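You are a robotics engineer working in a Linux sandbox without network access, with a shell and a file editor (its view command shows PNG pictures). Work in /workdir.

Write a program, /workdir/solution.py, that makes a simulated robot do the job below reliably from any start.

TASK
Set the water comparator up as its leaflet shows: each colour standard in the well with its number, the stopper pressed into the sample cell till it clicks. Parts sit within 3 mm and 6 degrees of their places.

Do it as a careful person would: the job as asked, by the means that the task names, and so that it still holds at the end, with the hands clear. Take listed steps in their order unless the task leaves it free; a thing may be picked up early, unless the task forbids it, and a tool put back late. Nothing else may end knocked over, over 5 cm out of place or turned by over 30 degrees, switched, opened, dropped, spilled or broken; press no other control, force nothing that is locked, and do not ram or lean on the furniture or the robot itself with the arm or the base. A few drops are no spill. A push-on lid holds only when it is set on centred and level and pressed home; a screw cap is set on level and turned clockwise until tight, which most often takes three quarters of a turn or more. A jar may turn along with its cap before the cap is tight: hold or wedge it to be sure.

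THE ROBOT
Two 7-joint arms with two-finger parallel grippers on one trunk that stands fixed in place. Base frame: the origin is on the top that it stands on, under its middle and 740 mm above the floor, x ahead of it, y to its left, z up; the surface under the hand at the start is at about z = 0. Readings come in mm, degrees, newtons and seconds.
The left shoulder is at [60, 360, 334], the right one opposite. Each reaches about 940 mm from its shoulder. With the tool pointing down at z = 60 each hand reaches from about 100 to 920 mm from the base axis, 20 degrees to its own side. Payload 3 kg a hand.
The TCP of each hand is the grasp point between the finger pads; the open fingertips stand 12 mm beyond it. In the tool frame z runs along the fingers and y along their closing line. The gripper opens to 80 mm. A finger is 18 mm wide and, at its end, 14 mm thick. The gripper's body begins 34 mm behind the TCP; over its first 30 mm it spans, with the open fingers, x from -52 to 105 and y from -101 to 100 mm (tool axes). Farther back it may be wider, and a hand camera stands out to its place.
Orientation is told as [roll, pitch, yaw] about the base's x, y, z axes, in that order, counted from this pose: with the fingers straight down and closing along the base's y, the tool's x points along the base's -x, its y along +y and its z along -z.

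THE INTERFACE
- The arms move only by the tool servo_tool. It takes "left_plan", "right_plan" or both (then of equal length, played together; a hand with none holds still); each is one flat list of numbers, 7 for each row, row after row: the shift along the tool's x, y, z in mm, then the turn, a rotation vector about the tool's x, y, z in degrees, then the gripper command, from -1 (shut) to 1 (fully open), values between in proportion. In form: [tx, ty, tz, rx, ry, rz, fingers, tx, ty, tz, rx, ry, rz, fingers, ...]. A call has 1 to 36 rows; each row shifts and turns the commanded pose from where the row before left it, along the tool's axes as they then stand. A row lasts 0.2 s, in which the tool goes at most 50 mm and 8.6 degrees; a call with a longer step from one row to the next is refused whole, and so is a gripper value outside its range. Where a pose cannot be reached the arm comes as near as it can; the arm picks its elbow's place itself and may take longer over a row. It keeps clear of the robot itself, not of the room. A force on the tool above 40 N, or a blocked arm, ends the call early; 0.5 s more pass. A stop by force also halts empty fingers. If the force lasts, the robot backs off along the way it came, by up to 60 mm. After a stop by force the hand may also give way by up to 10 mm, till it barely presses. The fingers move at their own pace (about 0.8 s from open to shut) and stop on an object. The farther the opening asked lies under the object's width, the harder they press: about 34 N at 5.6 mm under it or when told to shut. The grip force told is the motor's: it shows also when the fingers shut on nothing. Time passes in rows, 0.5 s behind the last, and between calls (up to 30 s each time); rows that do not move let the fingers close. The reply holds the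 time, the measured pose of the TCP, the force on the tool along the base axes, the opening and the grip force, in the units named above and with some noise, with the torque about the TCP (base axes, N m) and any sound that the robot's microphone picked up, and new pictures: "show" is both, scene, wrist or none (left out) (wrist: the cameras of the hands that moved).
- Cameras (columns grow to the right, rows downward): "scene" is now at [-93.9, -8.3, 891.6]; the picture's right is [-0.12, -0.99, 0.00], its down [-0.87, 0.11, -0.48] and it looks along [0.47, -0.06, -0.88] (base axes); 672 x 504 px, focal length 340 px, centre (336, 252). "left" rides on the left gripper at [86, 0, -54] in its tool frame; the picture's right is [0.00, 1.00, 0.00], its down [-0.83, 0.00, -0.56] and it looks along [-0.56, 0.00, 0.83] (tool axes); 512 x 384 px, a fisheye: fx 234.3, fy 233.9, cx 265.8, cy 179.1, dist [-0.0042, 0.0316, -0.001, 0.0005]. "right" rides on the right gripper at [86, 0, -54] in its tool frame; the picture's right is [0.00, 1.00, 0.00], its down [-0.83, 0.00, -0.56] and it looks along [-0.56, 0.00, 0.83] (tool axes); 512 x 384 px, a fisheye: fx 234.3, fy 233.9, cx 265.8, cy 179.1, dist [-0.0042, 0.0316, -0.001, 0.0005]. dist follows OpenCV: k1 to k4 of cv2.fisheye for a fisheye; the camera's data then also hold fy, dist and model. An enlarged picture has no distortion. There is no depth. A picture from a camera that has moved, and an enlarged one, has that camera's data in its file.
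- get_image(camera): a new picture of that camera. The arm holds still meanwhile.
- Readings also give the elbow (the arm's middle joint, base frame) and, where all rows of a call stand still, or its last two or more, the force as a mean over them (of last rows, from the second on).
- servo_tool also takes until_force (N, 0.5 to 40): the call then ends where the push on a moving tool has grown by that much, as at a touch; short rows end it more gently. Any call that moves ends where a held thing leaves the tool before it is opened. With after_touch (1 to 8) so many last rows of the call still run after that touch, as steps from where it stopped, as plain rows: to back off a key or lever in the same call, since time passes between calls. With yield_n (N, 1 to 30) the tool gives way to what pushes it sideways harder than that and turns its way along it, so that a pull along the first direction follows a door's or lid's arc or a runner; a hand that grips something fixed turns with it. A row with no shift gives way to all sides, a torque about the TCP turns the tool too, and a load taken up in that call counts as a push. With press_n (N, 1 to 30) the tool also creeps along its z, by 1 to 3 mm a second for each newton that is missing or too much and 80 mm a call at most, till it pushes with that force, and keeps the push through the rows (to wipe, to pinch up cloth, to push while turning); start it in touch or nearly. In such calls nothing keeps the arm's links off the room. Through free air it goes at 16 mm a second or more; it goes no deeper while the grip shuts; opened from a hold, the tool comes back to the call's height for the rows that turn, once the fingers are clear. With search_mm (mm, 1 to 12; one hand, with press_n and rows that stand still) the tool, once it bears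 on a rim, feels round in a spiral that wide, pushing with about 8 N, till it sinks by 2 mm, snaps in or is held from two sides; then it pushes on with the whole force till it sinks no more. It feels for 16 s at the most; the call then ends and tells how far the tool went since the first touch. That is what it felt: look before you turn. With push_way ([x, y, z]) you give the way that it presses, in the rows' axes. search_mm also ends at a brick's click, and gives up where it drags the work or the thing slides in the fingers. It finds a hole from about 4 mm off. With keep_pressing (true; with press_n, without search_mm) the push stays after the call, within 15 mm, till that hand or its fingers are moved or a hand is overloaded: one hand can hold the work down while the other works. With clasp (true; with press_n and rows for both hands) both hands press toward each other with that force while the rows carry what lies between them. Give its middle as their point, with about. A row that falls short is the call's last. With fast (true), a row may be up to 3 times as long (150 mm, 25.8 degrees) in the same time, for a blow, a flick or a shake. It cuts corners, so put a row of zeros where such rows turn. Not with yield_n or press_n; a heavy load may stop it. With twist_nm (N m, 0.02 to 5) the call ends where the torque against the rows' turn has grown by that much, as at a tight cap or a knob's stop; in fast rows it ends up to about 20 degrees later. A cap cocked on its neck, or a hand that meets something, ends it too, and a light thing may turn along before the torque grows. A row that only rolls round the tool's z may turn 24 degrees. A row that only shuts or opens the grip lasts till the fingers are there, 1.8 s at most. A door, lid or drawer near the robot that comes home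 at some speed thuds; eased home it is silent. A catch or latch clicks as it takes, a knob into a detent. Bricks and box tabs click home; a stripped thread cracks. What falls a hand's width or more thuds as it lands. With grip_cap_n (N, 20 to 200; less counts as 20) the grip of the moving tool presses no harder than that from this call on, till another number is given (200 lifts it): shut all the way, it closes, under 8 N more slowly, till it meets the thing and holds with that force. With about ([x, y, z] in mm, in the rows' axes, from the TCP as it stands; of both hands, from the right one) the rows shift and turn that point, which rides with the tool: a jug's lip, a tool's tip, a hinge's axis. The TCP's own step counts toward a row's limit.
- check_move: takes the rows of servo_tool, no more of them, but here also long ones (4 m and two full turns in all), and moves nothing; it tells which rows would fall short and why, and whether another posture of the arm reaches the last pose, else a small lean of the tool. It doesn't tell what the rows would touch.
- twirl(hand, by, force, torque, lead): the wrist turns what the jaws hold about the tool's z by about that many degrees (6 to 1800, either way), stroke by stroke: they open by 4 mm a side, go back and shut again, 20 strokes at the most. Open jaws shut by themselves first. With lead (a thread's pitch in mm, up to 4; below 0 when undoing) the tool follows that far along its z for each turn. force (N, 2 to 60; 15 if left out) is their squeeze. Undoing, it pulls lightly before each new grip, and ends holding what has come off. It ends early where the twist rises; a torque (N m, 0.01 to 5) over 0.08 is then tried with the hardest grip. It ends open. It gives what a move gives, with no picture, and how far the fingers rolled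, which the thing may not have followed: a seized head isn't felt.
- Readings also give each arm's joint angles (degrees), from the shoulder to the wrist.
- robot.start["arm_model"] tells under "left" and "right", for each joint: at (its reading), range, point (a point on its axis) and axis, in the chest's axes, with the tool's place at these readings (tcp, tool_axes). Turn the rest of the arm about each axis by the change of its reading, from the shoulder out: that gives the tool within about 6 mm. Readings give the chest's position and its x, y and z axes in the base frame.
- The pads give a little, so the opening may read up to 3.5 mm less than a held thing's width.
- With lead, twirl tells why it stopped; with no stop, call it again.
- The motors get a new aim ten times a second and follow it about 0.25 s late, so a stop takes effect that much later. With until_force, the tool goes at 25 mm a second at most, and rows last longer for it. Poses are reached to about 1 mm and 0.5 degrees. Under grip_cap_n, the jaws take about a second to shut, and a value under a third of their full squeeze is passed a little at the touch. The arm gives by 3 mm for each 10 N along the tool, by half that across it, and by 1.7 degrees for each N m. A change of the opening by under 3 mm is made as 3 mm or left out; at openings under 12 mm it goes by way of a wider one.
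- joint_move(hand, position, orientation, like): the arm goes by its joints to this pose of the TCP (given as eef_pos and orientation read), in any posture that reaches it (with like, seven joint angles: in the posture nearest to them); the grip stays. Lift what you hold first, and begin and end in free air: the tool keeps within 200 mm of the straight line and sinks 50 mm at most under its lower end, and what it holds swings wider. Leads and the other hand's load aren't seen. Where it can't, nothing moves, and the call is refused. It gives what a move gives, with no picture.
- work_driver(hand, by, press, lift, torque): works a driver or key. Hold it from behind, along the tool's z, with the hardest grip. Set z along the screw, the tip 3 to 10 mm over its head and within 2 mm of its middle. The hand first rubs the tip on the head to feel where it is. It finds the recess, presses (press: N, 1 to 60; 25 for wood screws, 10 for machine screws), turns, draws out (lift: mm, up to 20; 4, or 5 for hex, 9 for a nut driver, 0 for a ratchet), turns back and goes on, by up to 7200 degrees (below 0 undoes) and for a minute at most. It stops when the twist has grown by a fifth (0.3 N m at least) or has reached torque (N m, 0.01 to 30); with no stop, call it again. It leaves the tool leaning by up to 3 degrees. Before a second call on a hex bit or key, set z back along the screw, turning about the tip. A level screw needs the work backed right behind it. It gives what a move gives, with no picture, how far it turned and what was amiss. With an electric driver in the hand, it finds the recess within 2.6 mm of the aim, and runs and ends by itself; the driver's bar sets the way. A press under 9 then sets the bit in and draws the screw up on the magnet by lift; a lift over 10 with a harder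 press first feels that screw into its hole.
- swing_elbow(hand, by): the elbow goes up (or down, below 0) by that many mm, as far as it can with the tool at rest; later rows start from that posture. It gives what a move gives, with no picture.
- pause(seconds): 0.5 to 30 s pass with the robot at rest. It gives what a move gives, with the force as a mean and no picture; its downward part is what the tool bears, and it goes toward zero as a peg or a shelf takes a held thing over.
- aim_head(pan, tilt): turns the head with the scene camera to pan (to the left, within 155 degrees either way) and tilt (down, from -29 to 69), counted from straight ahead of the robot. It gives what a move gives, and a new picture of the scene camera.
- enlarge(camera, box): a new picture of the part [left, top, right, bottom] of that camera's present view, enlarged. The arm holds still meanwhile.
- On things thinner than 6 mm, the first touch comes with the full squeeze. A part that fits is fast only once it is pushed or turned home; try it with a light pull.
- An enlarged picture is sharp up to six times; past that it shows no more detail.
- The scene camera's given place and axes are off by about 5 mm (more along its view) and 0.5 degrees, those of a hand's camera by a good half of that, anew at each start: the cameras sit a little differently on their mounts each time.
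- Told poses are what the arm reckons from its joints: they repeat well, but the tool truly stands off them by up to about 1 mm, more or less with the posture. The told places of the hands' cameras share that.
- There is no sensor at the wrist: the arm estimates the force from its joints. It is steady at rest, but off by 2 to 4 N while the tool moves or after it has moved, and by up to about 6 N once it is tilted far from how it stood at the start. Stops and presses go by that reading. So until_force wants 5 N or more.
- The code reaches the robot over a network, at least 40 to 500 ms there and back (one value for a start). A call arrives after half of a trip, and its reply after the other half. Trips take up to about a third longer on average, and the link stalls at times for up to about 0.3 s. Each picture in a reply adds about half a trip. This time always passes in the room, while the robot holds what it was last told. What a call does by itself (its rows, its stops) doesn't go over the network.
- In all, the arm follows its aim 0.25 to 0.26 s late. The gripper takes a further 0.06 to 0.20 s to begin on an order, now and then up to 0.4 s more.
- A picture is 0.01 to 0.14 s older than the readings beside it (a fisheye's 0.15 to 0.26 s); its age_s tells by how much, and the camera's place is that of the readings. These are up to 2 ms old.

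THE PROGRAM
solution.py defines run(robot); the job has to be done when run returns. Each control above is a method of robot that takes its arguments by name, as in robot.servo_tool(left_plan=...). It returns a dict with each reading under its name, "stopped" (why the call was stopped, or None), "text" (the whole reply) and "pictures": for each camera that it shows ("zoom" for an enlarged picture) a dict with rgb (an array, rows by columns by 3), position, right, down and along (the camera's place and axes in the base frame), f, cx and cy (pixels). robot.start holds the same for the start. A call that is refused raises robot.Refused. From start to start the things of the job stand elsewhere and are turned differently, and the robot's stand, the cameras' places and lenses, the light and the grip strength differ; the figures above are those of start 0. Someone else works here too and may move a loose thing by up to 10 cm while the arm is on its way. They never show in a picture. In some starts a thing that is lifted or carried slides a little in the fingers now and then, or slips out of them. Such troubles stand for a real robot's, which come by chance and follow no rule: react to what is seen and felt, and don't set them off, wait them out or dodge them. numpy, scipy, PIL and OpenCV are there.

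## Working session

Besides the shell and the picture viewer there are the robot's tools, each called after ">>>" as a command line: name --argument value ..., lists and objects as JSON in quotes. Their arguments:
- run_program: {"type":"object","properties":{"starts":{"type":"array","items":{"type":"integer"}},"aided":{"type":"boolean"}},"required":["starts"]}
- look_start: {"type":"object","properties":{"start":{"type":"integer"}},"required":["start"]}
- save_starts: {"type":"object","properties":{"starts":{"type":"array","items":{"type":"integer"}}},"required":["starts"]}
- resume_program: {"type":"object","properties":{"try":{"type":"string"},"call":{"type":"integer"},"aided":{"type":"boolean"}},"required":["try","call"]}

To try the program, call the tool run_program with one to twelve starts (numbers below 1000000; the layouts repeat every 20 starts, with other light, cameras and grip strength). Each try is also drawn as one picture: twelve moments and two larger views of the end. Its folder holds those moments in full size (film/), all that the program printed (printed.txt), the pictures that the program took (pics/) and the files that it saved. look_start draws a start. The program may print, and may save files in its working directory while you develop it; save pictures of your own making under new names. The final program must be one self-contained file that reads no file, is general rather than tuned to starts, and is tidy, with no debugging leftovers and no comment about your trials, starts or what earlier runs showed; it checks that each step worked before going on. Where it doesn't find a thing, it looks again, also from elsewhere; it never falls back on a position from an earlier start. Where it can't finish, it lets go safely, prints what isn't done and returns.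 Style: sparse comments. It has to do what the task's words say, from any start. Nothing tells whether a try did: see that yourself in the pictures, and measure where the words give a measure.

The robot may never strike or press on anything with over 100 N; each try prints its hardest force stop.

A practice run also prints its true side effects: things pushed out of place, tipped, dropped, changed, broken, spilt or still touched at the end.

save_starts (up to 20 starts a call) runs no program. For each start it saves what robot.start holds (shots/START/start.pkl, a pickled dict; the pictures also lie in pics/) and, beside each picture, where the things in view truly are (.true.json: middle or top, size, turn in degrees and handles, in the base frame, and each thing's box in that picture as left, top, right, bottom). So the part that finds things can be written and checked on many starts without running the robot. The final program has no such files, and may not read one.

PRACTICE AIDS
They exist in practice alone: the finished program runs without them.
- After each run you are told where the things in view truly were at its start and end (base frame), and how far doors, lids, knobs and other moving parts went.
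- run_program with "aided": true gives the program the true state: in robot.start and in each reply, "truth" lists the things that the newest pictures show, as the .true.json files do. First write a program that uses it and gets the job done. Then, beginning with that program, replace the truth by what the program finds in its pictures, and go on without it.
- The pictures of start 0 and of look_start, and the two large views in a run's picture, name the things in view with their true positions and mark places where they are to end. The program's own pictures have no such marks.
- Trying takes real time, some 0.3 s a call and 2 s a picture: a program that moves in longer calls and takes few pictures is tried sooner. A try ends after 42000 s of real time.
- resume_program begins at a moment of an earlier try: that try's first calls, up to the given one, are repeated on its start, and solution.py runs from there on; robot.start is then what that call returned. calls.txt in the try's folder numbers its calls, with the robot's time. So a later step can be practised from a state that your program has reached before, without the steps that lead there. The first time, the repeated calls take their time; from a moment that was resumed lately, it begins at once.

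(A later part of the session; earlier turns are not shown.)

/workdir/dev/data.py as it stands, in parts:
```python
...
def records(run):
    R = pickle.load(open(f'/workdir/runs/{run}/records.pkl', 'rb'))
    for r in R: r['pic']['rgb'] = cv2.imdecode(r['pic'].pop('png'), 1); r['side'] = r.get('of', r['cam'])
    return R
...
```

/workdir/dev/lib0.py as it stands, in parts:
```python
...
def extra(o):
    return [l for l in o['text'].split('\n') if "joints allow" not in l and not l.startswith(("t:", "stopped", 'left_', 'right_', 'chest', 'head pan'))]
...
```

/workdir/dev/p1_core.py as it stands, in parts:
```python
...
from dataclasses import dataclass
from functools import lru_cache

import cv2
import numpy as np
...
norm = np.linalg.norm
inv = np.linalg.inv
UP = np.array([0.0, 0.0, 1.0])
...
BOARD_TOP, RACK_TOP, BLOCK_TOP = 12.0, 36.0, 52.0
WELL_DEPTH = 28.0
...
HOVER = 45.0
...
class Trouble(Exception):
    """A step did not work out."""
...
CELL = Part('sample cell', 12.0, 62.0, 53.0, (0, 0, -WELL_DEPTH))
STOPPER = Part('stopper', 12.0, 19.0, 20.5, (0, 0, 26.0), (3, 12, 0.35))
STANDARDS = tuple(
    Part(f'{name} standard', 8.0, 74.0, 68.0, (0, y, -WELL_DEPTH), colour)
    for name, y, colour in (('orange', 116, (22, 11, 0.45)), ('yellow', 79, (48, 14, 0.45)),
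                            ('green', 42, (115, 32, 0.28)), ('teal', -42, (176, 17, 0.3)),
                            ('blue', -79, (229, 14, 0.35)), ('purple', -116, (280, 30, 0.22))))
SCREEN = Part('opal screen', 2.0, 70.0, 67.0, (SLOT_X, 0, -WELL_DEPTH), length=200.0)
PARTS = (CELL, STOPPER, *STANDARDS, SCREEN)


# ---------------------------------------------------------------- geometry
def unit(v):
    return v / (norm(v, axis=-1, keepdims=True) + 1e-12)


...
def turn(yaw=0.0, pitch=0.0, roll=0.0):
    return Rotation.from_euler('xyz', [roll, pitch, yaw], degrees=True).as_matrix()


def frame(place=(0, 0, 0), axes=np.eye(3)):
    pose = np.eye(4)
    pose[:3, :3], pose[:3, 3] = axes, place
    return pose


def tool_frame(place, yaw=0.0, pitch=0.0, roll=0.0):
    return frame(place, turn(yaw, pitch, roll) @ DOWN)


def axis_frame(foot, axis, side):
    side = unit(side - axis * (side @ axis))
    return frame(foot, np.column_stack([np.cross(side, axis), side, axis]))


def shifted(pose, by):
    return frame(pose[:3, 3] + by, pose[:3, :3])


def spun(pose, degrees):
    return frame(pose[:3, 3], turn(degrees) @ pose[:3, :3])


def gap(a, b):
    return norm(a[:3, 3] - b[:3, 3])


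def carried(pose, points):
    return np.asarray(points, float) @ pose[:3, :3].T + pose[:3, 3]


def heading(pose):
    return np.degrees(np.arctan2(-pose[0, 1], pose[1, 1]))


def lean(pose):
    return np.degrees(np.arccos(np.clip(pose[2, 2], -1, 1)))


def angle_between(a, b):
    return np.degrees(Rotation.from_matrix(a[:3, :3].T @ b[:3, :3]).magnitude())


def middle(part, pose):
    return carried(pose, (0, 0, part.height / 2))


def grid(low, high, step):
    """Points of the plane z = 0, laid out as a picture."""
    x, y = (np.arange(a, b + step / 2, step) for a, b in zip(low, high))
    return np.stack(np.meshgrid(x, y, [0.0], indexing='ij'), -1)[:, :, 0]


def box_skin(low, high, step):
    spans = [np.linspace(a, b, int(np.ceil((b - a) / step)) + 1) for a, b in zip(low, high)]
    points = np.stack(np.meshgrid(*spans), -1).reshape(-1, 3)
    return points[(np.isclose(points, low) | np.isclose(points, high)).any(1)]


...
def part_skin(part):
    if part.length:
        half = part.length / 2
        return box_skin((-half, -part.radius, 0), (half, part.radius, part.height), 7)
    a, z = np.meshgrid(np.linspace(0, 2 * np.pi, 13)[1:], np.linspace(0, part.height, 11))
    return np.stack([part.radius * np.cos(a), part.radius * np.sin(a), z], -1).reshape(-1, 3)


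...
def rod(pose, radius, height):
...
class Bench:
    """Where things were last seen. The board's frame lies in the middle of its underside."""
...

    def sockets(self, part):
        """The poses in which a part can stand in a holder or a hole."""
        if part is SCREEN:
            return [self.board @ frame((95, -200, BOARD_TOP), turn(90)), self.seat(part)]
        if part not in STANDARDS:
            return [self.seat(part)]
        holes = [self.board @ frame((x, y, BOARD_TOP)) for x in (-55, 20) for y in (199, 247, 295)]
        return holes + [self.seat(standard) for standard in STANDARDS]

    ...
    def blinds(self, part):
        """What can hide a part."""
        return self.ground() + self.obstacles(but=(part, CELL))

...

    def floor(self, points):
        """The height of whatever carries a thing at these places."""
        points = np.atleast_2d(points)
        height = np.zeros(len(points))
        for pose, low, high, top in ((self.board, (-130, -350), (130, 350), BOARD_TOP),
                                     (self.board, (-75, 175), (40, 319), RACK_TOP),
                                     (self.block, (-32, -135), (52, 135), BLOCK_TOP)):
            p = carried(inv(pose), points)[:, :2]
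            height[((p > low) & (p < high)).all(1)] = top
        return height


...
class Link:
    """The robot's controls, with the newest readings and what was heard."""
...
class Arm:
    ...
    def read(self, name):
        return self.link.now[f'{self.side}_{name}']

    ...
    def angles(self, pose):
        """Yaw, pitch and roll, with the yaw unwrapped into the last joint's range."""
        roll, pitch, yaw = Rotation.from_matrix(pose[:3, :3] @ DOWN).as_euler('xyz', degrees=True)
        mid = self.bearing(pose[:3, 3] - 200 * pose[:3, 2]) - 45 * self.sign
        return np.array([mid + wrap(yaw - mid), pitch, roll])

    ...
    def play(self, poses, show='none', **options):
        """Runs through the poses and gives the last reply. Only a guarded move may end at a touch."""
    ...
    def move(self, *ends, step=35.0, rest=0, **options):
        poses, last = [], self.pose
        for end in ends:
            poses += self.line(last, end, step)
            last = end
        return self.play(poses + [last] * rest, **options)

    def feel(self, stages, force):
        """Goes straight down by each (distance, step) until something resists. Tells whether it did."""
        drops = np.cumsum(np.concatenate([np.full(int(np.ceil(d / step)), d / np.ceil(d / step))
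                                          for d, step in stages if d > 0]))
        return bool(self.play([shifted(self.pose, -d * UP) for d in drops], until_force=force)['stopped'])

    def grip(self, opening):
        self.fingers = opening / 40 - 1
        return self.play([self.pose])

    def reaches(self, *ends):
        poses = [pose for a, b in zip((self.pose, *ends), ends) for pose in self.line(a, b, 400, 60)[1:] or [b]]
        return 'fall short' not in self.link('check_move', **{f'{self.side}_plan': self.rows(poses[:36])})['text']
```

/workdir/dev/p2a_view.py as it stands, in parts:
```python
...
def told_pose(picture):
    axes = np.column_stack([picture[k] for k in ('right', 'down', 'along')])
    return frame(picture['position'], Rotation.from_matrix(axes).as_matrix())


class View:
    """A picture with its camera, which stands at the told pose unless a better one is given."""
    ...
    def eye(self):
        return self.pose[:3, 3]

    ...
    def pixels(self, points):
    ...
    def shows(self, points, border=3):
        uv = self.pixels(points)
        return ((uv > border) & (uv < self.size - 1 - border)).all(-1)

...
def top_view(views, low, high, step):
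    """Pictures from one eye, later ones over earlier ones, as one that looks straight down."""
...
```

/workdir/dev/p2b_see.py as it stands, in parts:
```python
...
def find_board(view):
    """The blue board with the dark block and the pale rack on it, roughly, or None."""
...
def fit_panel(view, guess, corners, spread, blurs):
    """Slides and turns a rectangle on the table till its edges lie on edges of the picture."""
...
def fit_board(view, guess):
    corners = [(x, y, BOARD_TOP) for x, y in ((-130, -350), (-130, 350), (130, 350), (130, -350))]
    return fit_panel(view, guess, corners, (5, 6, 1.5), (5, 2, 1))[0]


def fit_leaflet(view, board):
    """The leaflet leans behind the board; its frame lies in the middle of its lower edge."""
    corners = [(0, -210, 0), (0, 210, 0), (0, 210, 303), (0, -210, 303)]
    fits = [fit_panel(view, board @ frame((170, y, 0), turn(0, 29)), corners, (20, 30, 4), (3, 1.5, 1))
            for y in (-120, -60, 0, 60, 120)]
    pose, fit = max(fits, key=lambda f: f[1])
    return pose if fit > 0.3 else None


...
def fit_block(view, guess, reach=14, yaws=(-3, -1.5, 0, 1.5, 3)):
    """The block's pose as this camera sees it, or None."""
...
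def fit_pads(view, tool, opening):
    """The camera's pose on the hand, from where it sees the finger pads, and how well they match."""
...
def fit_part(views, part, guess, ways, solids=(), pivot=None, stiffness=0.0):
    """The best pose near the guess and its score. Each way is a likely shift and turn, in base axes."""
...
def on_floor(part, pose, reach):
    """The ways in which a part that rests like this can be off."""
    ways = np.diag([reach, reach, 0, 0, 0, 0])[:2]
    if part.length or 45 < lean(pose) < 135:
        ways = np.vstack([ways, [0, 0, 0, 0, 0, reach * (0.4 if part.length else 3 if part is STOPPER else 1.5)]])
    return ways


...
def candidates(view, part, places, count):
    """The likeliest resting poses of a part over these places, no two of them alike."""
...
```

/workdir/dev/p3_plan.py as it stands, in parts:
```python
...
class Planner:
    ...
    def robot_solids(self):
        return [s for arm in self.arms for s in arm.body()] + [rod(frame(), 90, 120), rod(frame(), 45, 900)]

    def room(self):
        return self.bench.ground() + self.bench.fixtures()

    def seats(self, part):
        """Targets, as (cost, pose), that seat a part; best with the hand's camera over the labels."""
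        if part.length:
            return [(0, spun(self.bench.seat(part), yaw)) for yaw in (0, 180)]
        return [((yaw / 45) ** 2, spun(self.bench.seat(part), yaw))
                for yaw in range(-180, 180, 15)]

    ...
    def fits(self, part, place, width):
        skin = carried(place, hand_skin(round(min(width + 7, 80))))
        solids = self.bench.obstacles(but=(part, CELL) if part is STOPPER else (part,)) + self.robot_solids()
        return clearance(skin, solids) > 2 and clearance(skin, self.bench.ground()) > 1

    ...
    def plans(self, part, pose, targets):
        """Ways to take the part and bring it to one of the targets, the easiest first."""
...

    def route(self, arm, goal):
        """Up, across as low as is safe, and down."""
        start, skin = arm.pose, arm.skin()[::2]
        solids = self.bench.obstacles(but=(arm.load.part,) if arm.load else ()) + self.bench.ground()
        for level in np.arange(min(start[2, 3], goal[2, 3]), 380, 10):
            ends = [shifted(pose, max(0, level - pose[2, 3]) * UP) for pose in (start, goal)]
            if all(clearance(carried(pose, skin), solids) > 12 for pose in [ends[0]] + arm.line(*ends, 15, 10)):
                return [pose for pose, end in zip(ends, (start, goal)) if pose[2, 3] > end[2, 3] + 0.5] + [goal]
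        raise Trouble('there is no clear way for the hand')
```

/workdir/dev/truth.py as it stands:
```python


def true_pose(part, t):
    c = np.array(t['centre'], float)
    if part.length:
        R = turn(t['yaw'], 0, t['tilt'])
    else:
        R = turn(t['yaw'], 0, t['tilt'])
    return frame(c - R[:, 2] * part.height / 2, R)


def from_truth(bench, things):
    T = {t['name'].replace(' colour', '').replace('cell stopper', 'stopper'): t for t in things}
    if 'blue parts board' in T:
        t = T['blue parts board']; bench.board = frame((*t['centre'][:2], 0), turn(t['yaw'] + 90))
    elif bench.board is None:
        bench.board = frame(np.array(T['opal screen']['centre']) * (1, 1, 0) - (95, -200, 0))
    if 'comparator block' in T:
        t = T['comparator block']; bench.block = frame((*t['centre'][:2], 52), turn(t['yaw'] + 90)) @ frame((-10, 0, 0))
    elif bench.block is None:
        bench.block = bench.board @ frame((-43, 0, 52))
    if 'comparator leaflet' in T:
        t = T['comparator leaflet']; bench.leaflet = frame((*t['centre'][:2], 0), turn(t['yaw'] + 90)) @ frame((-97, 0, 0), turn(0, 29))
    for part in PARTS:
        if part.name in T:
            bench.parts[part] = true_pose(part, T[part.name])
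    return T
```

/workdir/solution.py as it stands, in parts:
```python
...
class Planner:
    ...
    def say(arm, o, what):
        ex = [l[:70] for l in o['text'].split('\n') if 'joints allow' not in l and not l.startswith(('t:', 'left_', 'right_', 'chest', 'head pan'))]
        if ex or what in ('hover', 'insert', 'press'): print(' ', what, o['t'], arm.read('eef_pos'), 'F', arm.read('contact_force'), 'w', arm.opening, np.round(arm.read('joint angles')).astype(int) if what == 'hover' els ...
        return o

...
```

```bash
cd /workdir; python3 - <<'E'
s=open('dev/p3_plan.py').read()
s=s.replace("rod(frame(), 90, 120)","rod(frame(), 75, 120)")
s=s.replace('''    def route(self''','''    def moves(self, part, pose):
        """Plans that bring a part nearer to its seat: into it, else upright, else to where it can be stood up."""
        near, upright = middle(part, pose), (0, -14, 14, -26, 26) if part is STOPPER else (0,)
        if lean(pose) < 10:
            yield from islice(self.plans(part, pose, self.seats(part)), 8)
        if part.length:
            return
        yield from islice(self.plans(part, pose, self.spots(part, near, upright)), 8)
        for tilts in ((90, -90), (112, -112))[lean(pose) > 135:]:
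            spots = sorted(self.spots(part, near, tilts), key=lambda spot: spot[0])
            handy = (spot for spot in spots[::3] if self.can_raise(part, spot[1], upright))
            yield from islice(self.plans(part, pose, list(islice(handy, 6))), 8)

    def can_raise(self, part, pose, tilts):
        axis = unit(pose[:3, 2] * (1, 1, 0))
        centre = middle(part, pose) * (1, 1, 0)
        centre[2] = self.bench.floor(centre)[0] + part.radius
        lying = axis_frame(centre - axis * part.height / 2, axis, np.cross(UP, axis))
        return next(self.plans(part, lying, self.spots(part, centre, tilts)), None) is not None

    def route(self''')
open('dev/p3_plan.py','w').write(s)
s=open('dev/p1_core.py').read()
s=s.replace("from functools import lru_cache\n","from functools import lru_cache\nfrom itertools import islice\n")
open('dev/p1_core.py','w').write(s)
E
cat > dev/p4_job.py <<'E'


# ---------------------------------------------------------------- looking

class Eyes:
    """Keeps the bench up to date from the three cameras."""

    def __init__(self, link, bench):
        self.link, self.bench = link, bench
        self.mounts, self.head_fix = {}, np.eye(4)

    def calibrate(self, arm):
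        """Takes the camera's pose from the better of two looks at the open fingers."""
        picture = self.link('get_image', camera=arm.side)['pictures'][arm.side]
        mount, fit = fit_pads(View(picture), arm.pose, arm.opening)
        if fit > self.mounts.get(arm, (None, -1))[1]:
            self.mounts[arm] = mount, fit

    def hand(self, arm, reply=None):
        reply = reply or self.link('get_image', camera=arm.side)
        return View(reply['pictures'][arm.side], arm.pose @ self.mounts[arm][0])

    def head(self, picture):
        return View(picture, self.head_fix @ told_pose(picture))

    def whole(self):
        return self.head(self.link('get_image', camera='scene')['pictures']['scene'])

    def enlarged(self, whole, points):
        uv = np.clip(whole.pixels(points), 0, whole.size)
        corners = [int(v) for v in (*uv.min(0), *uv.max(0))]
        return self.head(self.link('enlarge', camera='scene', box=corners)['pictures']['zoom'])

    def overview(self):
        """Finds the board, the block and the leaflet, and gives a sharp view of the bench from above."""
        for pan, tilt in ((0, 62), (35, 52), (-35, 52)):
            whole = self.head(self.link('aim_head', pan=pan, tilt=tilt)['pictures']['scene'])
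            board = find_board(whole)
            if board is None:
                continue
            tiles = [carried(board, grid((-260, y - 195), (190, y + 195), 30).reshape(-1, 3)) for y in (-350, 350, 0)]
            span = np.vstack(tiles)[:, :2]
            view = top_view([whole] + [self.enlarged(whole, tile) for tile in tiles], span.min(0), span.max(0), 0.75)
            board = fit_board(view, board)
            block = fit_block(view, board @ frame((-43, 0, BLOCK_TOP)), 115, range(-36, 37, 3))
            leaflet = fit_leaflet(whole, board)
            if block is not None and leaflet is not None:
                self.bench.board, self.bench.block, self.bench.leaflet = board, block, leaflet
                return view
        raise Trouble('the comparator is not in sight')

    def block(self, view):
        """Updates the block's pose from a hand's camera."""
        block = fit_block(view, self.bench.block)
        if block is None:
            block = fit_block(view, self.bench.block, 110, range(-30, 31, 3))
        if block is None:
            raise Trouble('the labels on the block are not in sight')
        step = block @ inv(self.bench.block)
        for part, pose in self.bench.parts.items():
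            if self.bench.seated(part):
                self.bench.parts[part] = step @ pose
        self.bench.block = block

    def best(self, views, part, guesses, reach):
        """The best fit of a part near any of the guesses, and its score; a fit in a socket is favoured."""
        solids, sockets = self.bench.blinds(part), self.bench.sockets(part)
        found, top = None, -1
        for guess in guesses:
            pose, fit = fit_part(views, part, guess, on_floor(part, guess, reach), solids)
            if any(alike(pose, socket, 6) for socket in sockets):
                fit += 0.08
            elif not self.bench.carries(part, pose):
                fit -= 0.2
            if fit > top:
                found, top = pose, fit
        return found, top

    def search(self, view, part, places):
        """Looks for a part in its sockets and over these places; notes it if it is found."""
        sockets = [pose for pose in self.bench.sockets(part) if view.shows(middle(part, pose))]
        pose, fit = self.best([view], part, sockets, 2.5)
        if fit < 0.85:
            places = places[view.shows(places)]
            guesses = candidates(view, part, places[::3] if part.length else places, 8) if len(places) else []
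            guesses = [level for guess in guesses for level in self.bench.levels(part, guess)]
            pose, fit = max((pose, fit), self.best([view], part, guesses, 3), key=lambda f: f[1])
        if fit > SEEN[part]:
            self.bench.parts[part] = pose
        return fit > SEEN[part]

    def close_up(self, views, part):
        """Updates a part's pose from close by, also if it has been moved."""
        guess = self.bench.parts.pop(part)
        pose, fit = self.best(views, part, self.bench.levels(part, guess), 4)
        if fit > SEEN[part] + 0.1:
            self.bench.parts[part] = pose
            return pose
        around = carried(inv(self.bench.board), middle(part, guess))[:2]
        if not self.search(views[-1], part, self.bench.places(around - 130, around + 130, 3)):
            raise Trouble(f'the {part.name} is not where it was seen')
        return self.bench.parts[part]

    def in_hand(self, views, plan):
        """Updates how a part sits in the fingers. It can slide down and turn between the pads."""
        tool = plan.arm.pose
        (x, y, _), still = tool[:3, :3].T, np.zeros(3)
        ways = [(*2.5 * UP, *still), (*x * (3 if plan.part.length else 0.5), *still), (*still, *y * 1.2),
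                (*y * 0.3, *still)]
        pose, fit = fit_part(views, plan.part, tool @ plan.hold, ways, (), tool[:3, 3], 0.012)
        if fit < 0.5:
            ways = np.multiply(ways, [[2.5], [3], [8], [1]])
            pose, fit = fit_part(views, plan.part, tool @ plan.hold, ways, (), tool[:3, 3], 0.012)
        if fit > 0.4:
            plan.hold = inv(tool) @ pose


# ---------------------------------------------------------------- the job

class Job:
    def __init__(self, robot):
        self.link, self.bench = Link(robot), Bench()
        self.arms = [Arm(self.link, side) for side in ('left', 'right')]
        self.planner, self.eyes = Planner(self.arms, self.bench), Eyes(self.link, self.bench)
        self.done = set()

    def park(self, arm):
        goal = tool_frame((270, 720 * arm.sign, 350), 60 * arm.sign)
        if gap(arm.pose, goal) > 20:
            raised = shifted(arm.pose, max(0, 230 - arm.pose[2, 3]) * UP)
            arm.move(raised, step=25)
            arm.fingers = 1.0
            arm.move(goal, step=45, rest=1)
            self.link('swing_elbow', hand=arm.side, by=150)

    def go(self, arm, goal, step=35.0, rest=2, **options):
        return arm.move(*self.planner.route(arm, goal), step=step, rest=rest, **options)

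    def visit(self, poses):
        """Brings the hand that has it easiest to one of the poses, and gives its view from there."""
        strains = [(strain, arm, pose) for arm in self.arms
                   for pose, strain in zip(poses, arm.strain(poses, self.planner.room())) if np.isfinite(strain)]
        for _, arm, pose in sorted(strains, key=lambda s: s[0]):
            self.clear_for(arm)
            if arm.reaches(pose):
                return arm, self.eyes.hand(arm, self.go(arm, pose, show='wrist'))
        raise Trouble('neither hand gets there')

    def clear_for(self, arm):
        self.park(self.arms[arm is self.arms[0]])

    def begin(self):
        """Calibrates the hands' cameras on their fingers, and the head's on the block as a hand sees it."""
        for arm in self.arms:
            self.eyes.calibrate(arm)
            self.park(arm)
            self.eyes.calibrate(arm)
        view = self.eyes.overview()
        told = self.bench.block
        over = shifted(told, 110 * UP)
        _, near = self.visit([tool_frame(carried(over, (0, y, 0)), heading(told)) for y in (0, -60, 60)])
        self.eyes.block(near)
        if gap(told, self.bench.block) < 30:
            fix = self.bench.block @ inv(told)
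            self.eyes.head_fix, view.pose = fix @ self.eyes.head_fix, fix @ view.pose
            self.bench.board = fit_board(view, frame((fix @ self.bench.board)[:3, 3] * (1, 1, 0), turn(heading(self.bench.board))))
            self.bench.leaflet = fix @ self.bench.leaflet
        self.take_stock(view)

    def take_stock(self, view):
        places = self.bench.places((-250, -520), (140, 520), 4)
        for part in reversed(PARTS):
            self.bench.parts.pop(part, None)
            if part is CELL and self.bench.seated(STOPPER):
                self.bench.parts[part] = self.bench.seat(part)
            else:
                self.eyes.search(view, part, places)
        self.done = {part for part in self.done if self.bench.seated(part)}

    def survey(self):
        for arm in self.arms:
            self.park(arm)
        self.take_stock(self.eyes.overview())

    def seek(self, part):
        """Looks with the hands' cameras where the head's doesn't see."""
        places = self.bench.places((-250, -520), (140, 520), 4)
        for y, yaw in ((-230, -90), (230, 90), (60, -90), (-60, 90), (-330, 0), (330, 0)):
            poses = [tool_frame(carried(self.bench.board, (x, y, 230)), heading(self.bench.board) + yaw) for x in (-50, 20)]
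            try:
                _, view = self.visit(poses)
            except Trouble:
                continue
            if self.eyes.search(view, part, places[norm(places - view.eye, axis=1) < 520]):
                return
        raise Trouble(f'the {part.name} is nowhere to be seen')

    def choose(self, part):
        for plan in self.planner.moves(part, self.bench.parts[part]):
            self.clear_for(plan.arm)
            stops = [shifted(pose, rise * UP) for pose in (plan.pick, plan.place) for rise in (90, 0, 90)]
            if plan.arm.reaches(*stops):
                return plan
        raise Trouble(f'neither hand can take the {part.name}')

    def take(self, plan):
        """Looks, reaches down, looks again and grips. False if the part isn't where the plan has it."""
        arm, part = plan.arm, plan.part
        planned, views = self.bench.parts[part], []
        arm.fingers = plan.opening / 40 - 1
        reply = self.go(arm, shifted(plan.pick, HOVER * UP), show='wrist')
        for rise in (HOVER, 0):
            views.append(self.eyes.hand(arm, reply))
            pose = self.eyes.close_up(views, part)
            if not alike(pose, planned, 7):
                arm.move(shifted(arm.pose, (HOVER - rise) * UP))
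                return False
            pick = follow(part, planned, pose) @ plan.pick
            arm.move(shifted(pick, rise * UP), step=10)
            if rise:
                reply = arm.move(pick, step=5, rest=2, until_force=8, show='wrist')
                if reply['stopped']:
                    raise Trouble(f'the hand met something on its way to the {part.name}')
        arm.move(pick, rest=1)
        hold = inv(arm.pose) @ pick @ plan.hold
        arm.grip(0)
        if not -4 < arm.opening - plan.width < 2 or arm.opening < 1.5:
            arm.grip(plan.opening)
            raise Trouble(f'the fingers missed the {part.name}')
        plan.hold[[0, 2], 3] = hold[[0, 2], 3]
        arm.load = plan
        del self.bench.parts[part]
        arm.move(shifted(arm.pose, 35 * UP), step=10)
        return True

    def poise(self, plan, height):
        """Brings the held part's foot to that height over its target."""
        goal = shifted(plan.place, height * UP)
        for _ in range(3):
            plan.arm.move(goal, step=8, rest=1)
            if norm(((plan.arm.pose @ plan.hold)[:3, 3] - plan.target[:3, 3])[:2]) < 0.35:
                break

    def sight_seat(self, plan, reply):
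        """Sets the plan's target and hold right from what is seen above the seat."""
        part, before = plan.part, self.bench.block
        view = self.eyes.hand(plan.arm, reply)
        if part is SCREEN:
            self.sight_slot(plan, view)
        else:
            self.eyes.block(view)
            self.eyes.in_hand([view], plan)
        plan.target = frame(self.bench.seat(part)[:3, 3], (self.bench.block @ inv(before) @ plan.target)[:3, :3])
        if part is STOPPER:
            cell, fit = self.eyes.best([view], CELL, [self.bench.seat(CELL)], 1)
            if fit < 0.5:
                self.done.discard(CELL)
                raise Trouble('the sample cell is not in its well')
            plan.target[:2, 3] += np.clip(cell[:2, 3] - plan.target[:2, 3], -1.5, 1.5) / 2

    def sight_slot(self, plan, view):
        """The hand's camera sees the screen edge on: it tells where the slot runs, the head's where it ends."""
        whole = self.eyes.whole()
        side = self.eyes.enlarged(whole, carried(self.bench.block, box_skin((-45, -150, 0), (60, 150, 90), 300)))
        block = fit_block(side, self.bench.block, 110, range(-30, 31, 3))
        if block is None:
            raise Trouble('the labels on the block are not in sight')
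        if gap(block, self.bench.block) > 6:
            self.bench.block = block
            return
        self.bench.block = fit_slot(view, self.bench.block)
        side.pose = self.bench.block @ inv(block) @ side.pose
        self.eyes.in_hand([side], plan)

    def insert(self, plan):
        arm, part = plan.arm, plan.part
        depth = 8.0 if part is STOPPER else WELL_DEPTH
        for attempt in range(5):
            for _ in range(3):
                aim = plan.place
                self.sight_seat(plan, self.go(arm, shifted(aim, (depth + 16) * UP), step=25, show='wrist'))
                if gap(aim, plan.place) < 5:
                    break
            if part is SCREEN:
                plan.target = plan.target @ frame(((0, 0.8, -0.8, 1.6, -1.6)[attempt], 0, 0))
            self.poise(plan, depth + 3)
            if self.press(plan) if part is STOPPER else self.sink(plan, attempt):
                return
            arm.move(shifted(arm.pose, (depth + 10 - self.height(plan)) * UP), step=5)
        raise Trouble(f'the {part.name} does not go in')

    def height(self, plan):
        return (plan.arm.pose @ plan.hold)[2, 3] - plan.target[2, 3]

    def feel_for_hole(self, arm, force):
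        down = [float(v) for v in -arm.pose[2, :3]]
        arm.play([arm.pose] * 10, press_n=force, search_mm=4, push_way=down)

    def sink(self, plan, attempt):
        """Lowers a part into its well or slot, slowly at the mouth and the floor. Tells whether it is down."""
        arm = plan.arm
        arm.feel([(8, 1.5), (self.height(plan) - 11, 5), (8, 1.5)], 10)
        if self.height(plan) > WELL_DEPTH - 5 and attempt and plan.part is not SCREEN:
            self.feel_for_hole(arm, 12)
        if 2 < self.height(plan) < WELL_DEPTH - 5:
            arm.feel([(self.height(plan) + 6, 1.5)], 18)
        return self.height(plan) < 3.5

    def press(self, plan):
        """Presses the stopper into the cell. Tells whether it clicked."""
        self.link.sounds.clear()
        plan.arm.feel([(self.height(plan) + 12, 1)], 30)
        if not self.clicked() and self.height(plan) > 3:
            plan.arm.move(shifted(plan.arm.pose, 8 * UP), step=4)
            self.feel_for_hole(plan.arm, 30)
        return self.clicked() or self.height(plan) < 3

    def clicked(self):
        return any('snap' in sound or 'click' in sound for sound in self.link.sounds)

    def let_go(self, plan):
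        """Opens, draws back and looks at how the part stands."""
        arm, part = plan.arm, plan.part
        pushed = arm.read('contact_force')[2]
        if pushed > 8:
            arm.move(shifted(arm.pose, 0.25 * pushed * UP))
        self.bench.parts[part], arm.load = arm.pose @ plan.hold, None
        arm.grip(min(plan.width + 7, 80))
        return self.eyes.hand(arm, arm.move(shifted(arm.pose, HOVER * UP), step=12, rest=2, show='wrist'))

    def set_down(self, plan):
        self.go(plan.arm, shifted(plan.place, 25 * UP), step=25, rest=1)
        plan.arm.feel([(16, 4), (18, 1.2)], 6)
        view = self.let_go(plan)
        around = carried(inv(self.bench.board), middle(plan.part, self.bench.parts.pop(plan.part)))[:2]
        if not self.eyes.search(view, plan.part, self.bench.places(around - 90, around + 90, 3)):
            raise Trouble(f'the {plan.part.name} did not stay where it was put')

    def check(self, view, part):
        """Counts a part as done if the picture shows it down in its seat."""
        seat = self.bench.seat(part)
        ways = [(0, 0, 4, 0, 0, 0), (0.3, 0, 0, 0, 0, 0), (0, 0.4, 0, 0, 0, 0)]
        pose, fit = fit_part([view], part, seat, ways, self.bench.blinds(part), stiffness=0.01)
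        if fit < 0.4:
            raise Trouble(f'the {part.name} is not in its place')
        self.bench.parts[part] = pose
        if pose[2, 3] - seat[2, 3] < 2.5 and (part is not STOPPER or self.clicked()):
            self.done.add(part)

    def push_home(self, part):
        """Presses with shut fingertips on a part that stands in its seat but may not be down."""
        top = carried(self.bench.seat(part), (0, 0, part.height + 12))
        yaws = np.array([-90, 90] if part is SCREEN else [0, -20, 20]) + heading(self.bench.block)
        arm, _ = self.visit([tool_frame(top + 35 * UP, yaw, pitch) for yaw in yaws for pitch in (0, 10)])
        arm.grip(0)
        self.link.sounds.clear()
        arm.feel([(22, 4), (26, 1)], 33 if part is STOPPER else 10)
        rest = arm.pose[2, 3] - top[2]
        arm.move(shifted(arm.pose, 45 * UP), step=10)
        if rest > 2.5:
            raise Trouble(f'the {part.name} does not go down')
        self.done.add(part)

    def advance(self, part):
        """One step toward having the part in its seat."""
        if part not in self.bench.parts:
            self.seek(part)
        if self.bench.seated(part):
            return self.push_home(part)
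        plan = self.choose(part)
        seating = gap(plan.target, self.bench.seat(part)) < 1
        if not self.take(plan):
            return
        if seating:
            self.insert(plan)
            self.check(self.let_go(plan), part)
        else:
            self.set_down(plan)

    def free_hands(self):
        """Stands a held part on the bench, and draws the hands up."""
        for arm in self.arms:
            plan = arm.load
            if plan is not None:
                arm.move(shifted(arm.pose, 35 * UP), step=10)
                plan.target = self.planner.refuge(plan)
                self.set_down(plan)

    def install(self, part):
        for _ in range(9):
            try:
                if part is STOPPER and CELL not in self.done:
                    return
                self.advance(part)
            except Trouble as trouble:
                print(f'{trouble}; looking again')
                self.recover()
            if part in self.done:
                return

    def recover(self):
        for step in (self.free_hands, self.survey, self.survey):
            try:
                step()
                if step == self.survey:
                    return
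            except Trouble as trouble:
                print(trouble)

    def run(self):
        self.begin()
        for _ in range(3):
            for part in PARTS:
                if part not in self.done:
                    self.install(part)
            self.survey()
            if len(self.done) == len(PARTS):
                return


def run(robot):
    job = Job(robot)
    try:
        job.run()
    except Trouble as trouble:
        print(trouble)
    left = [part.name for part in PARTS if part not in job.done]
    print(f'not done: {", ".join(left)}' if left else 'the comparator is set up')
E
python3 - <<'E'
s=open('/workdir/dev/p1_core.py').read()
s=s.replace('''PARTS = (CELL, STOPPER, *STANDARDS, SCREEN)
''','''PARTS = (CELL, STOPPER, *STANDARDS, SCREEN)
SEEN = {part: 0.7 if part is CELL else 0.55 for part in PARTS}
''')
s=s.replace('''def grid(''','''def alike(a, b, within):
    return gap(a, b) < within and a[:3, 2] @ b[:3, 2] > 0.98


def follow(part, before, after):
    """The shift and turn on the bench that take a part from one pose to the other."""
    yaw = 0.0
    if part.length or 15 < lean(before) < 165:
        a, b = (pose[:2, 0 if part.length else 2] @ (1, 1j) for pose in (before, after))
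        yaw = (np.degrees(np.angle(b / a)) + 90) % 180 - 90
    return frame(middle(part, after), turn(yaw)) @ frame(-middle(part, before))


def grid(''')
s=s.replace('''    def sockets(self''','''    def seated(self, part):
        return part in self.parts and alike(self.parts[part], self.seat(part), 6)

    def sockets(self''')
s=s.replace('''    def floor(self, points):''','''    def underside(self, part, pose):
        return carried(pose, part_skin(part))[:, 2].min()

    def levels(self, part, pose):
        """The pose on each level that may carry a part which is seen about there."""
        if any(alike(pose, socket, 6) for socket in self.sockets(part)):
            return [pose]
        heights = np.unique(self.floor(middle(part, pose) + grid((-10, -10), (10, 10), 10).reshape(-1, 3)))
        return [shifted(pose, (height - self.underside(part, pose)) * UP) for height in heights]

    def carries(self, part, pose):
        """Whether a part could rest like this: on something, and not in it."""
        core = carried(pose, (part_skin(part) - (0, 0, part.height / 2)) * 0.6 + (0, 0, part.height / 2))
        under = self.floor(core).max()
        return abs(under - self.underside(part, pose)) < 4

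    def floor(self, points):''')
open('/workdir/dev/p1_core.py','w').write(s)
s=open('/workdir/dev/p2b_see.py').read()
s=s.replace('''def fit_leaflet(''','''def fit_slot(view, block):
    """The block's pose, set right across the slot by the long edges of its top."""
    corners = [(-32, -135, 0), (-32, 135, 0), (51.3, 135, 0), (51.3, -135, 0)]
    pose = fit_panel(view, block, corners, (1.2, 1.2, 0.5), (2, 1))[0]
    return pose @ frame((0, carried(inv(pose), block[:3, 3])[1], 0))


def fit_leaflet(''')
open('/workdir/dev/p2b_see.py','w').write(s)
s=open('/workdir/dev/p3_plan.py').read()
s=s.replace('''    def route(self''','''    def refuge(self, plan):
        """Where a held part can be put down: on a free spot, else where it came from."""
        part, held = plan.part, plan.arm.pose @ plan.hold
        if part.length:
            return min((spun(self.bench.sockets(part)[0], yaw) for yaw in (0, 180)), key=lambda t: angle_between(t, held))
        spots = self.spots(part, held[:3, 3], (0,) if lean(held) < 45 else (90, -90))
        for _, target in sorted(spots, key=lambda spot: spot[0] + angle_between(spot[1], held) / 20):
            place = target @ inv(plan.hold)
            if self.fits(part, place, plan.width) and np.isfinite(plan.arm.strain([place], self.room())[0]):
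                return target
        return plan.pick @ plan.hold

    def route(self''')
open('/workdir/dev/p3_plan.py','w').write(s)
E
cat > dev/spy.py <<'E'


# ---- dev instrumentation
import sys, pickle, time, traceback
np.set_printoptions(suppress=True, precision=1, linewidth=200)
_run, REC, TRUTH = run, [], {}
def _truth(part):
    t = TRUTH.get(part.name)
    return t and true_pose(part, t)
def _err(part, pose):
    T = _truth(part)
    return '' if T is None or pose is None else f'err {middle(part, pose) - middle(part, T)} ax {np.degrees(np.arccos(np.clip(pose[:3,2] @ T[:3,2], -1, 1))):.0f}'
_call = Link.__call__
def _spy(self, control, **a):
    r = _call(self, control, **a)
    self.n = getattr(self, 'n', 0) + 1
    for t in r.get('truth', []): TRUTH[t['name'].replace(' colour', '').replace('cell stopper', 'stopper')] = t
    ex = [l[:150] for l in r['text'].split('\n') if l and 'joints allow' not in l and 'stops so far' not in l and not l.startswith(('t:', 'left_', 'right_', 'chest', 'head pan'))]
    if control in ('servo_tool', 'check_move') and (ex and ('fall short' in r['text'] or control == 'servo_tool') or 'until_force' in a or 'press_n' in a):
        s = 'left' if 'left_plan' in a else 'right'
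        print(f'      #{self.n} {control}', self.now['t'], s, self.now[s + '_eef_pos'], 'F', self.now[s + '_contact_force'], 'w', self.now[s + '_grip_width'], ex or '')
    for cam, p in r.get('pictures', {}).items():
        q = {k: v for k, v in p.items() if k != 'rgb'}; q['png'] = cv2.imencode('.png', p['rgb'])[1]
        REC.append(dict(n=self.n, tag=sys._getframe(1).f_code.co_name, cam=cam, pic=q, truth=dict(TRUTH), now={k: v for k, v in self.now.items() if k.startswith(('left_', 'right_'))}))
    return r
Link.__call__ = _spy
def _wrap(cls, name, say):
    f = getattr(cls, name)
    def g(self, *a, **k):
        t0 = time.process_time(); r = f(self, *a, **k); dt = time.process_time() - t0
        s = say(self, r, *a)
        if s: print(f'  [{len(REC) - 1}]', name, s, f'({dt:.0f}s)' if dt > 3 else ''); sys.stdout.flush()
        return r
    setattr(cls, name, g)
_d = lambda part, p: 'None' if p is None else f'{middle(part, p)} lean {lean(p):.0f}'
_wrap(Eyes, 'best', lambda s, r, v, part, g, reach: len(g) and (len(v[0].rgb) == 384 or r[1] < 0.9) and f'{part.name} n{len(g)} {_d(part, r[0])} fit {r[1]:.2f} {_err(part, r[0])}')
_wrap(Eyes, 'block', lambda s, r, v: f'{s.bench.block[:3, 3]} {heading(s.bench.block):.2f}')
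_wrap(Eyes, 'overview', lambda s, r: f'board {s.bench.board[:2, 3]} block {s.bench.block[:3, 3]} {heading(s.bench.block):.2f}')
_wrap(Job, 'choose', lambda s, p, part: f'=== {part.name} {p.arm.side} {p.arm.angles(p.pick)[:2].round()} > {p.arm.angles(p.place)[:2].round()} slack {p.opening - p.width} to {_d(part, p.target)} #{s.link.n}')
_wrap(Job, 'check', lambda s, r, v, part: f'{part.name} {s.bench.parts[part][:3, 3] - s.bench.seat(part)[:3, 3]} done {part in s.done}')
_wrap(Job, 'sink', lambda s, r, p, a: f'height {s.height(p):.1f}')
_wrap(Job, 'press', lambda s, r, p: f'height {s.height(p):.1f} {s.link.sounds}')
_wrap(Job, 'push_home', lambda s, r, p: f'{p.name} {s.link.sounds}')
_wrap(Job, 'take_stock', lambda s, r, v: 'missing ' + str([p.name for p in PARTS if p not in s.bench.parts]) + ' done %d' % len(s.done))
_in = Eyes.in_hand
def _in2(self, views, plan):
    h = plan.hold.copy(); _in(self, views, plan)
    print(f'  [{len(REC) - 1}] in_hand moved', (plan.hold - h)[:3, 3], f'{angle_between(h, plan.hold):.1f}deg', _err(plan.part, plan.arm.pose @ plan.hold))
Eyes.in_hand = _in2
def run(robot):
    out = sys.stdout; sys.stdout = open('log.txt', 'w')
    try: _run(robot)
    except Exception: traceback.print_exc(file=sys.stdout)
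    finally:
        pickle.dump(REC, open('records.pkl', 'wb')); sys.stdout.close(); sys.stdout = out
        print(*[l for l in open('log.txt') if not l.startswith(' ')][-8:], sep='')
E
cat > dev/build.sh <<'E'
cd /workdir/dev
case $1 in
 final) cat p1_core.py p2a_view.py p2b_see.py p3_plan.py p4_job.py > ../solution.py;;
 *) cat p1_core.py p2a_view.py p2b_see.py p3_plan.py p4_job.py truth.py spy.py $1 > ../solution.py;;
esac
python3 -m py_compile ../solution.py && wc -l ../solution.py; rm -rf ../__pycache__
E
sh dev/build.sh
```

```text
1595 ../solution.py
```

>>> run_program --starts '[3]' --aided true

```text
start 3: the program ran to its end; ended at 130 s after 55 calls; force stops 0; side effects: none; picture: runs/011_start3/film.png
truly, at the start (base frame, mm): orange colour standard middle [367.0, 197.0, 49.0], turned -90.0 degrees; yellow colour standard middle [292.0, 245.0, 49.0], turned -90.0 degrees; green colour standard middle [367.0, 149.0, 49.0], turned -90.0 degrees; teal colour standard middle [292.0, 149.0, 49.0], turned -90.0 degrees; blue colour standard middle [367.0, 245.0, 49.0], turned -90.0 degrees; purple colour standard middle [292.0, 197.0, 49.0], turned -90.0 degrees; sample cell middle [226.0, -281.0, 43.0], turned -61.0 degrees; opal screen middle [442.0, -250.0, 47.0], turned -90.0 degrees; cell stopper middle [409.0, -286.0, 22.0], turned -134.0 degrees; comparator leaflet middle [607.0, -105.0, 133.0], turned -92.0 degrees; comparator block middle [314.0, -50.0, 32.0], turned -90.0 degrees; blue parts board middle [347.0, -50.0, 18.0], turned -90.0 degrees
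truly, at the end (base frame, mm): orange colour standard middle [367.0, 197.0, 49.0], turned -90.0 degrees; green colour standard middle [367.0, 149.0, 49.0], turned -90.0 degrees; teal colour standard middle [292.0, 149.0, 49.0], turned -90.0 degrees; purple colour standard middle [292.0, 197.0, 49.0], turned -90.0 degrees; sample cell middle [304.0, -50.0, 55.0], turned 45.0 degrees; opal screen middle [442.0, -250.0, 47.0], turned -90.0 degrees; cell stopper middle [409.0, -286.0, 22.0], turned -134.0 degrees; comparator block middle [314.0, -50.0, 32.0], turned -90.0 degrees; comparator leaflet middle [607.0, -105.0, 133.0], turned -92.0 degrees; blue parts board middle [347.0, -50.0, 18.0], turned -90.0 degrees
the stopper is not where it was seen; looking again
Traceback (most recent call last):
TypeError: slice indices must be integers or None or have an __index__ method
```

```bash
cd /workdir; cut -c1-220 runs/011_start3/log.txt; wc -l dev/p[1-4]*.py
```

```text
  [7] overview board [352.  -41.1] block [313.4 -46.   44.5] -0.07 
  [8] block [304.1 -50.4  51.5] -0.01 
  [8] best teal standard n12 [292.6 148.2  49. ] lean 0 fit 0.84 err [ 0.6 -0.8  0. ] ax 0 
  [8] best teal standard n9 [281.3 144.   73. ] lean 0 fit 0.53 err [-10.7  -5.   24. ] ax 0 
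  [8] best stopper n1 [312.  -50.4  87. ] lean 0 fit -0.15 err [-97.  235.6  65. ] ax 0 
  [8] best sample cell n1 [294.7 -49.6  54.5] lean 0 fit 0.39 err [ 68.7 231.4  11.5] ax 0 
  [8] take_stock missing [] done 0 (8s)
  [8] choose === sample cell left [-120.  -12.] > [-15. -12.] slack 18.0 to [304.1 -50.4  54.5] lean 0 #17 
  [9] best sample cell n2 [ 226.2 -280.9   43. ] lean 0 fit 0.92 err [0.2 0.1 0. ] ax 0 
      #20 servo_tool 40.5 left [226.7, -281.4, 64.9] F [0.3, 0.8, -1.0] w 42.0 
  [10] best sample cell n2 [ 226.4 -280.9   43. ] lean 0 fit 0.90 err [0.4 0.1 0. ] ax 0 
  [11] block [304.6 -50.6  51.7] -0.14 
  [11] in_hand moved [-0.6  0.1  0.4] 0.5deg err [ 0.5 -0.3 -0.6] ax 1
      #27 servo_tool 56.0 left [304.5, -50.7, 78.0] F [0.0, 0.5, 0.2] w 24.0 ["stopped in row 16 (left hand): the force on the tool changed by as much as was asked; the commanded pose now lies on the row's line, as far a
  [11] sink height 0.4 
  [12] check sample cell [ 0.  -0.2 -0.7] done True 
  [12] choose === stopper left [-180.   25.] > [-15.  25.] slack 18.0 to [304.6 -50.6  87.2] lean 0 #30 
  [13] best stopper n1 [ 408.7 -285.7   21.5] lean 0 fit 0.97 err [-0.3  0.3 -0.5] ax 0 
      #33 servo_tool 70.8 left [408.1, -286.6, 32.2] F [0.2, 0.3, -1.6] w 42.0 
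  [14] best stopper n1 [ 409.1 -285.8   21.5] lean 0 fit 0.53 err [ 0.1  0.2 -0.5] ax 0 
  [14] best stopper n8 [ 410.6 -286.6   24. ] lean 90 fit 0.60 err [ 1.6 -0.6  2. ] ax 90 
  [14] choose === stopper left [-13. -27.] > [30. 37.] slack 18.0 to [ 316.4 -369.6   28.8] lean 26 #35 
  [15] best stopper n1 [ 409.4 -285.7   24. ] lean 90 fit 0.85 err [0.4 0.3 2. ] ax 90 
      #39 servo_tool 86.7 left [401.6, -284.1, 28.6] F [0.8, 2.2, -2.5] w 42.0 
  [16] best stopper n1 [ 409.7 -286.4   24. ] lean 90 fit 0.60 err [ 0.7 -0.4  2. ] ax 90 
  [16] best stopper n11 [ 496.4 -296.2   12. ] lean 90 fit 0.00 err [ 87.4 -10.2 -10. ] ax 90 
the stopper is not where it was seen; looking again
  [20] overview board [346.4 -49.6] block [304.1 -50.4  51.3] -0.02 
  [20] best teal standard n12 [292.4 148.1  49. ] lean 0 fit 0.84 err [ 0.4 -0.9  0. ] ax 0 
  [20] best teal standard n9 [281.1 143.9  73. ] lean 0 fit 0.53 err [-10.9  -5.1  24. ] ax 0 
  [20] best stopper n1 [298.4 -50.5  86.8] lean 0 fit 0.39 err [-110.6  235.5   64.8] ax 0 
  [20] take_stock missing [] done 1 (3s)
  [20] choose === stopper left [-180.   25.] > [-15.  25.] slack 18.0 to [304.1 -50.4  86.8] lean 0 #47 
  [21] best stopper n1 [ 408.5 -286.1   21.5] lean 0 fit 0.92 err [-0.5 -0.1 -0.5] ax 0 
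      #51 servo_tool 119.2 left [408.4, -286.3, 32.4] F [1.2, 0.9, -1.8] w 42.0 
  [22] best stopper n1 [ 409.1 -286.2   21.5] lean 0 fit 0.50 err [ 0.1 -0.2 -0.5] ax 0 
  [22] best stopper n8 [ 410.5 -287.    24. ] lean 90 fit 0.59 err [ 1.5 -1.   2. ] ax 90 
  [22] choose === stopper left [-12. -27.] > [30. 49.] slack 18.0 to [ 256.4 -269.6   27.1] lean 14 #53 
  [23] best stopper n1 [ 409.1 -287.5   24. ] lean 90 fit 0.86 err [ 0.1 -1.5  2. ] ax 90 
Traceback (most recent call last):
  File "solution.py", line 1591, in run
    try: _run(robot)
         ~~~~^^^^^^^
  File "solution.py", line 1508, in run
    job.run()
    ~~~~~~~^^
  File "solution.py", line 1499, in run
    self.install(part)
    ~~~~~~~~~~~~^^^^^^
  File "solution.py", line 1478, in install
    self.advance(part)
    ~~~~~~~~~~~~^^^^^^
  File "solution.py", line 1454, in advance
    plan = self.choose(part)
  File "solution.py", line 1569, in g
    t0 = time.process_time(); r = f(self, *a, **k); dt = time.process_time() - t0
                                  ~^^^^^^^^^^^^^^^
  File "solution.py", line 1283, in choose
    for plan in self.planner.moves(part, self.bench.parts[part]):
                ~~~~~~~~~~~~~~~~~~^^^^^^^^^^^^^^^^^^^^^^^^^^^^^^
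  File "solution.py", line 1052, in moves
    for tilts in ((90, -90), (112, -112))[lean(pose) > 135:]:
                 ~~~~~~~~~~~~~~~~~~~~~~~~^^^^^^^^^^^^^^^^^^^
TypeError: slice indices must be integers or None or have an __index__ method
  445 dev/p1_core.py
  149 dev/p2a_view.py
  289 dev/p2b_see.py
  201 dev/p3_plan.py
  428 dev/p4_job.py
 1512 total
```

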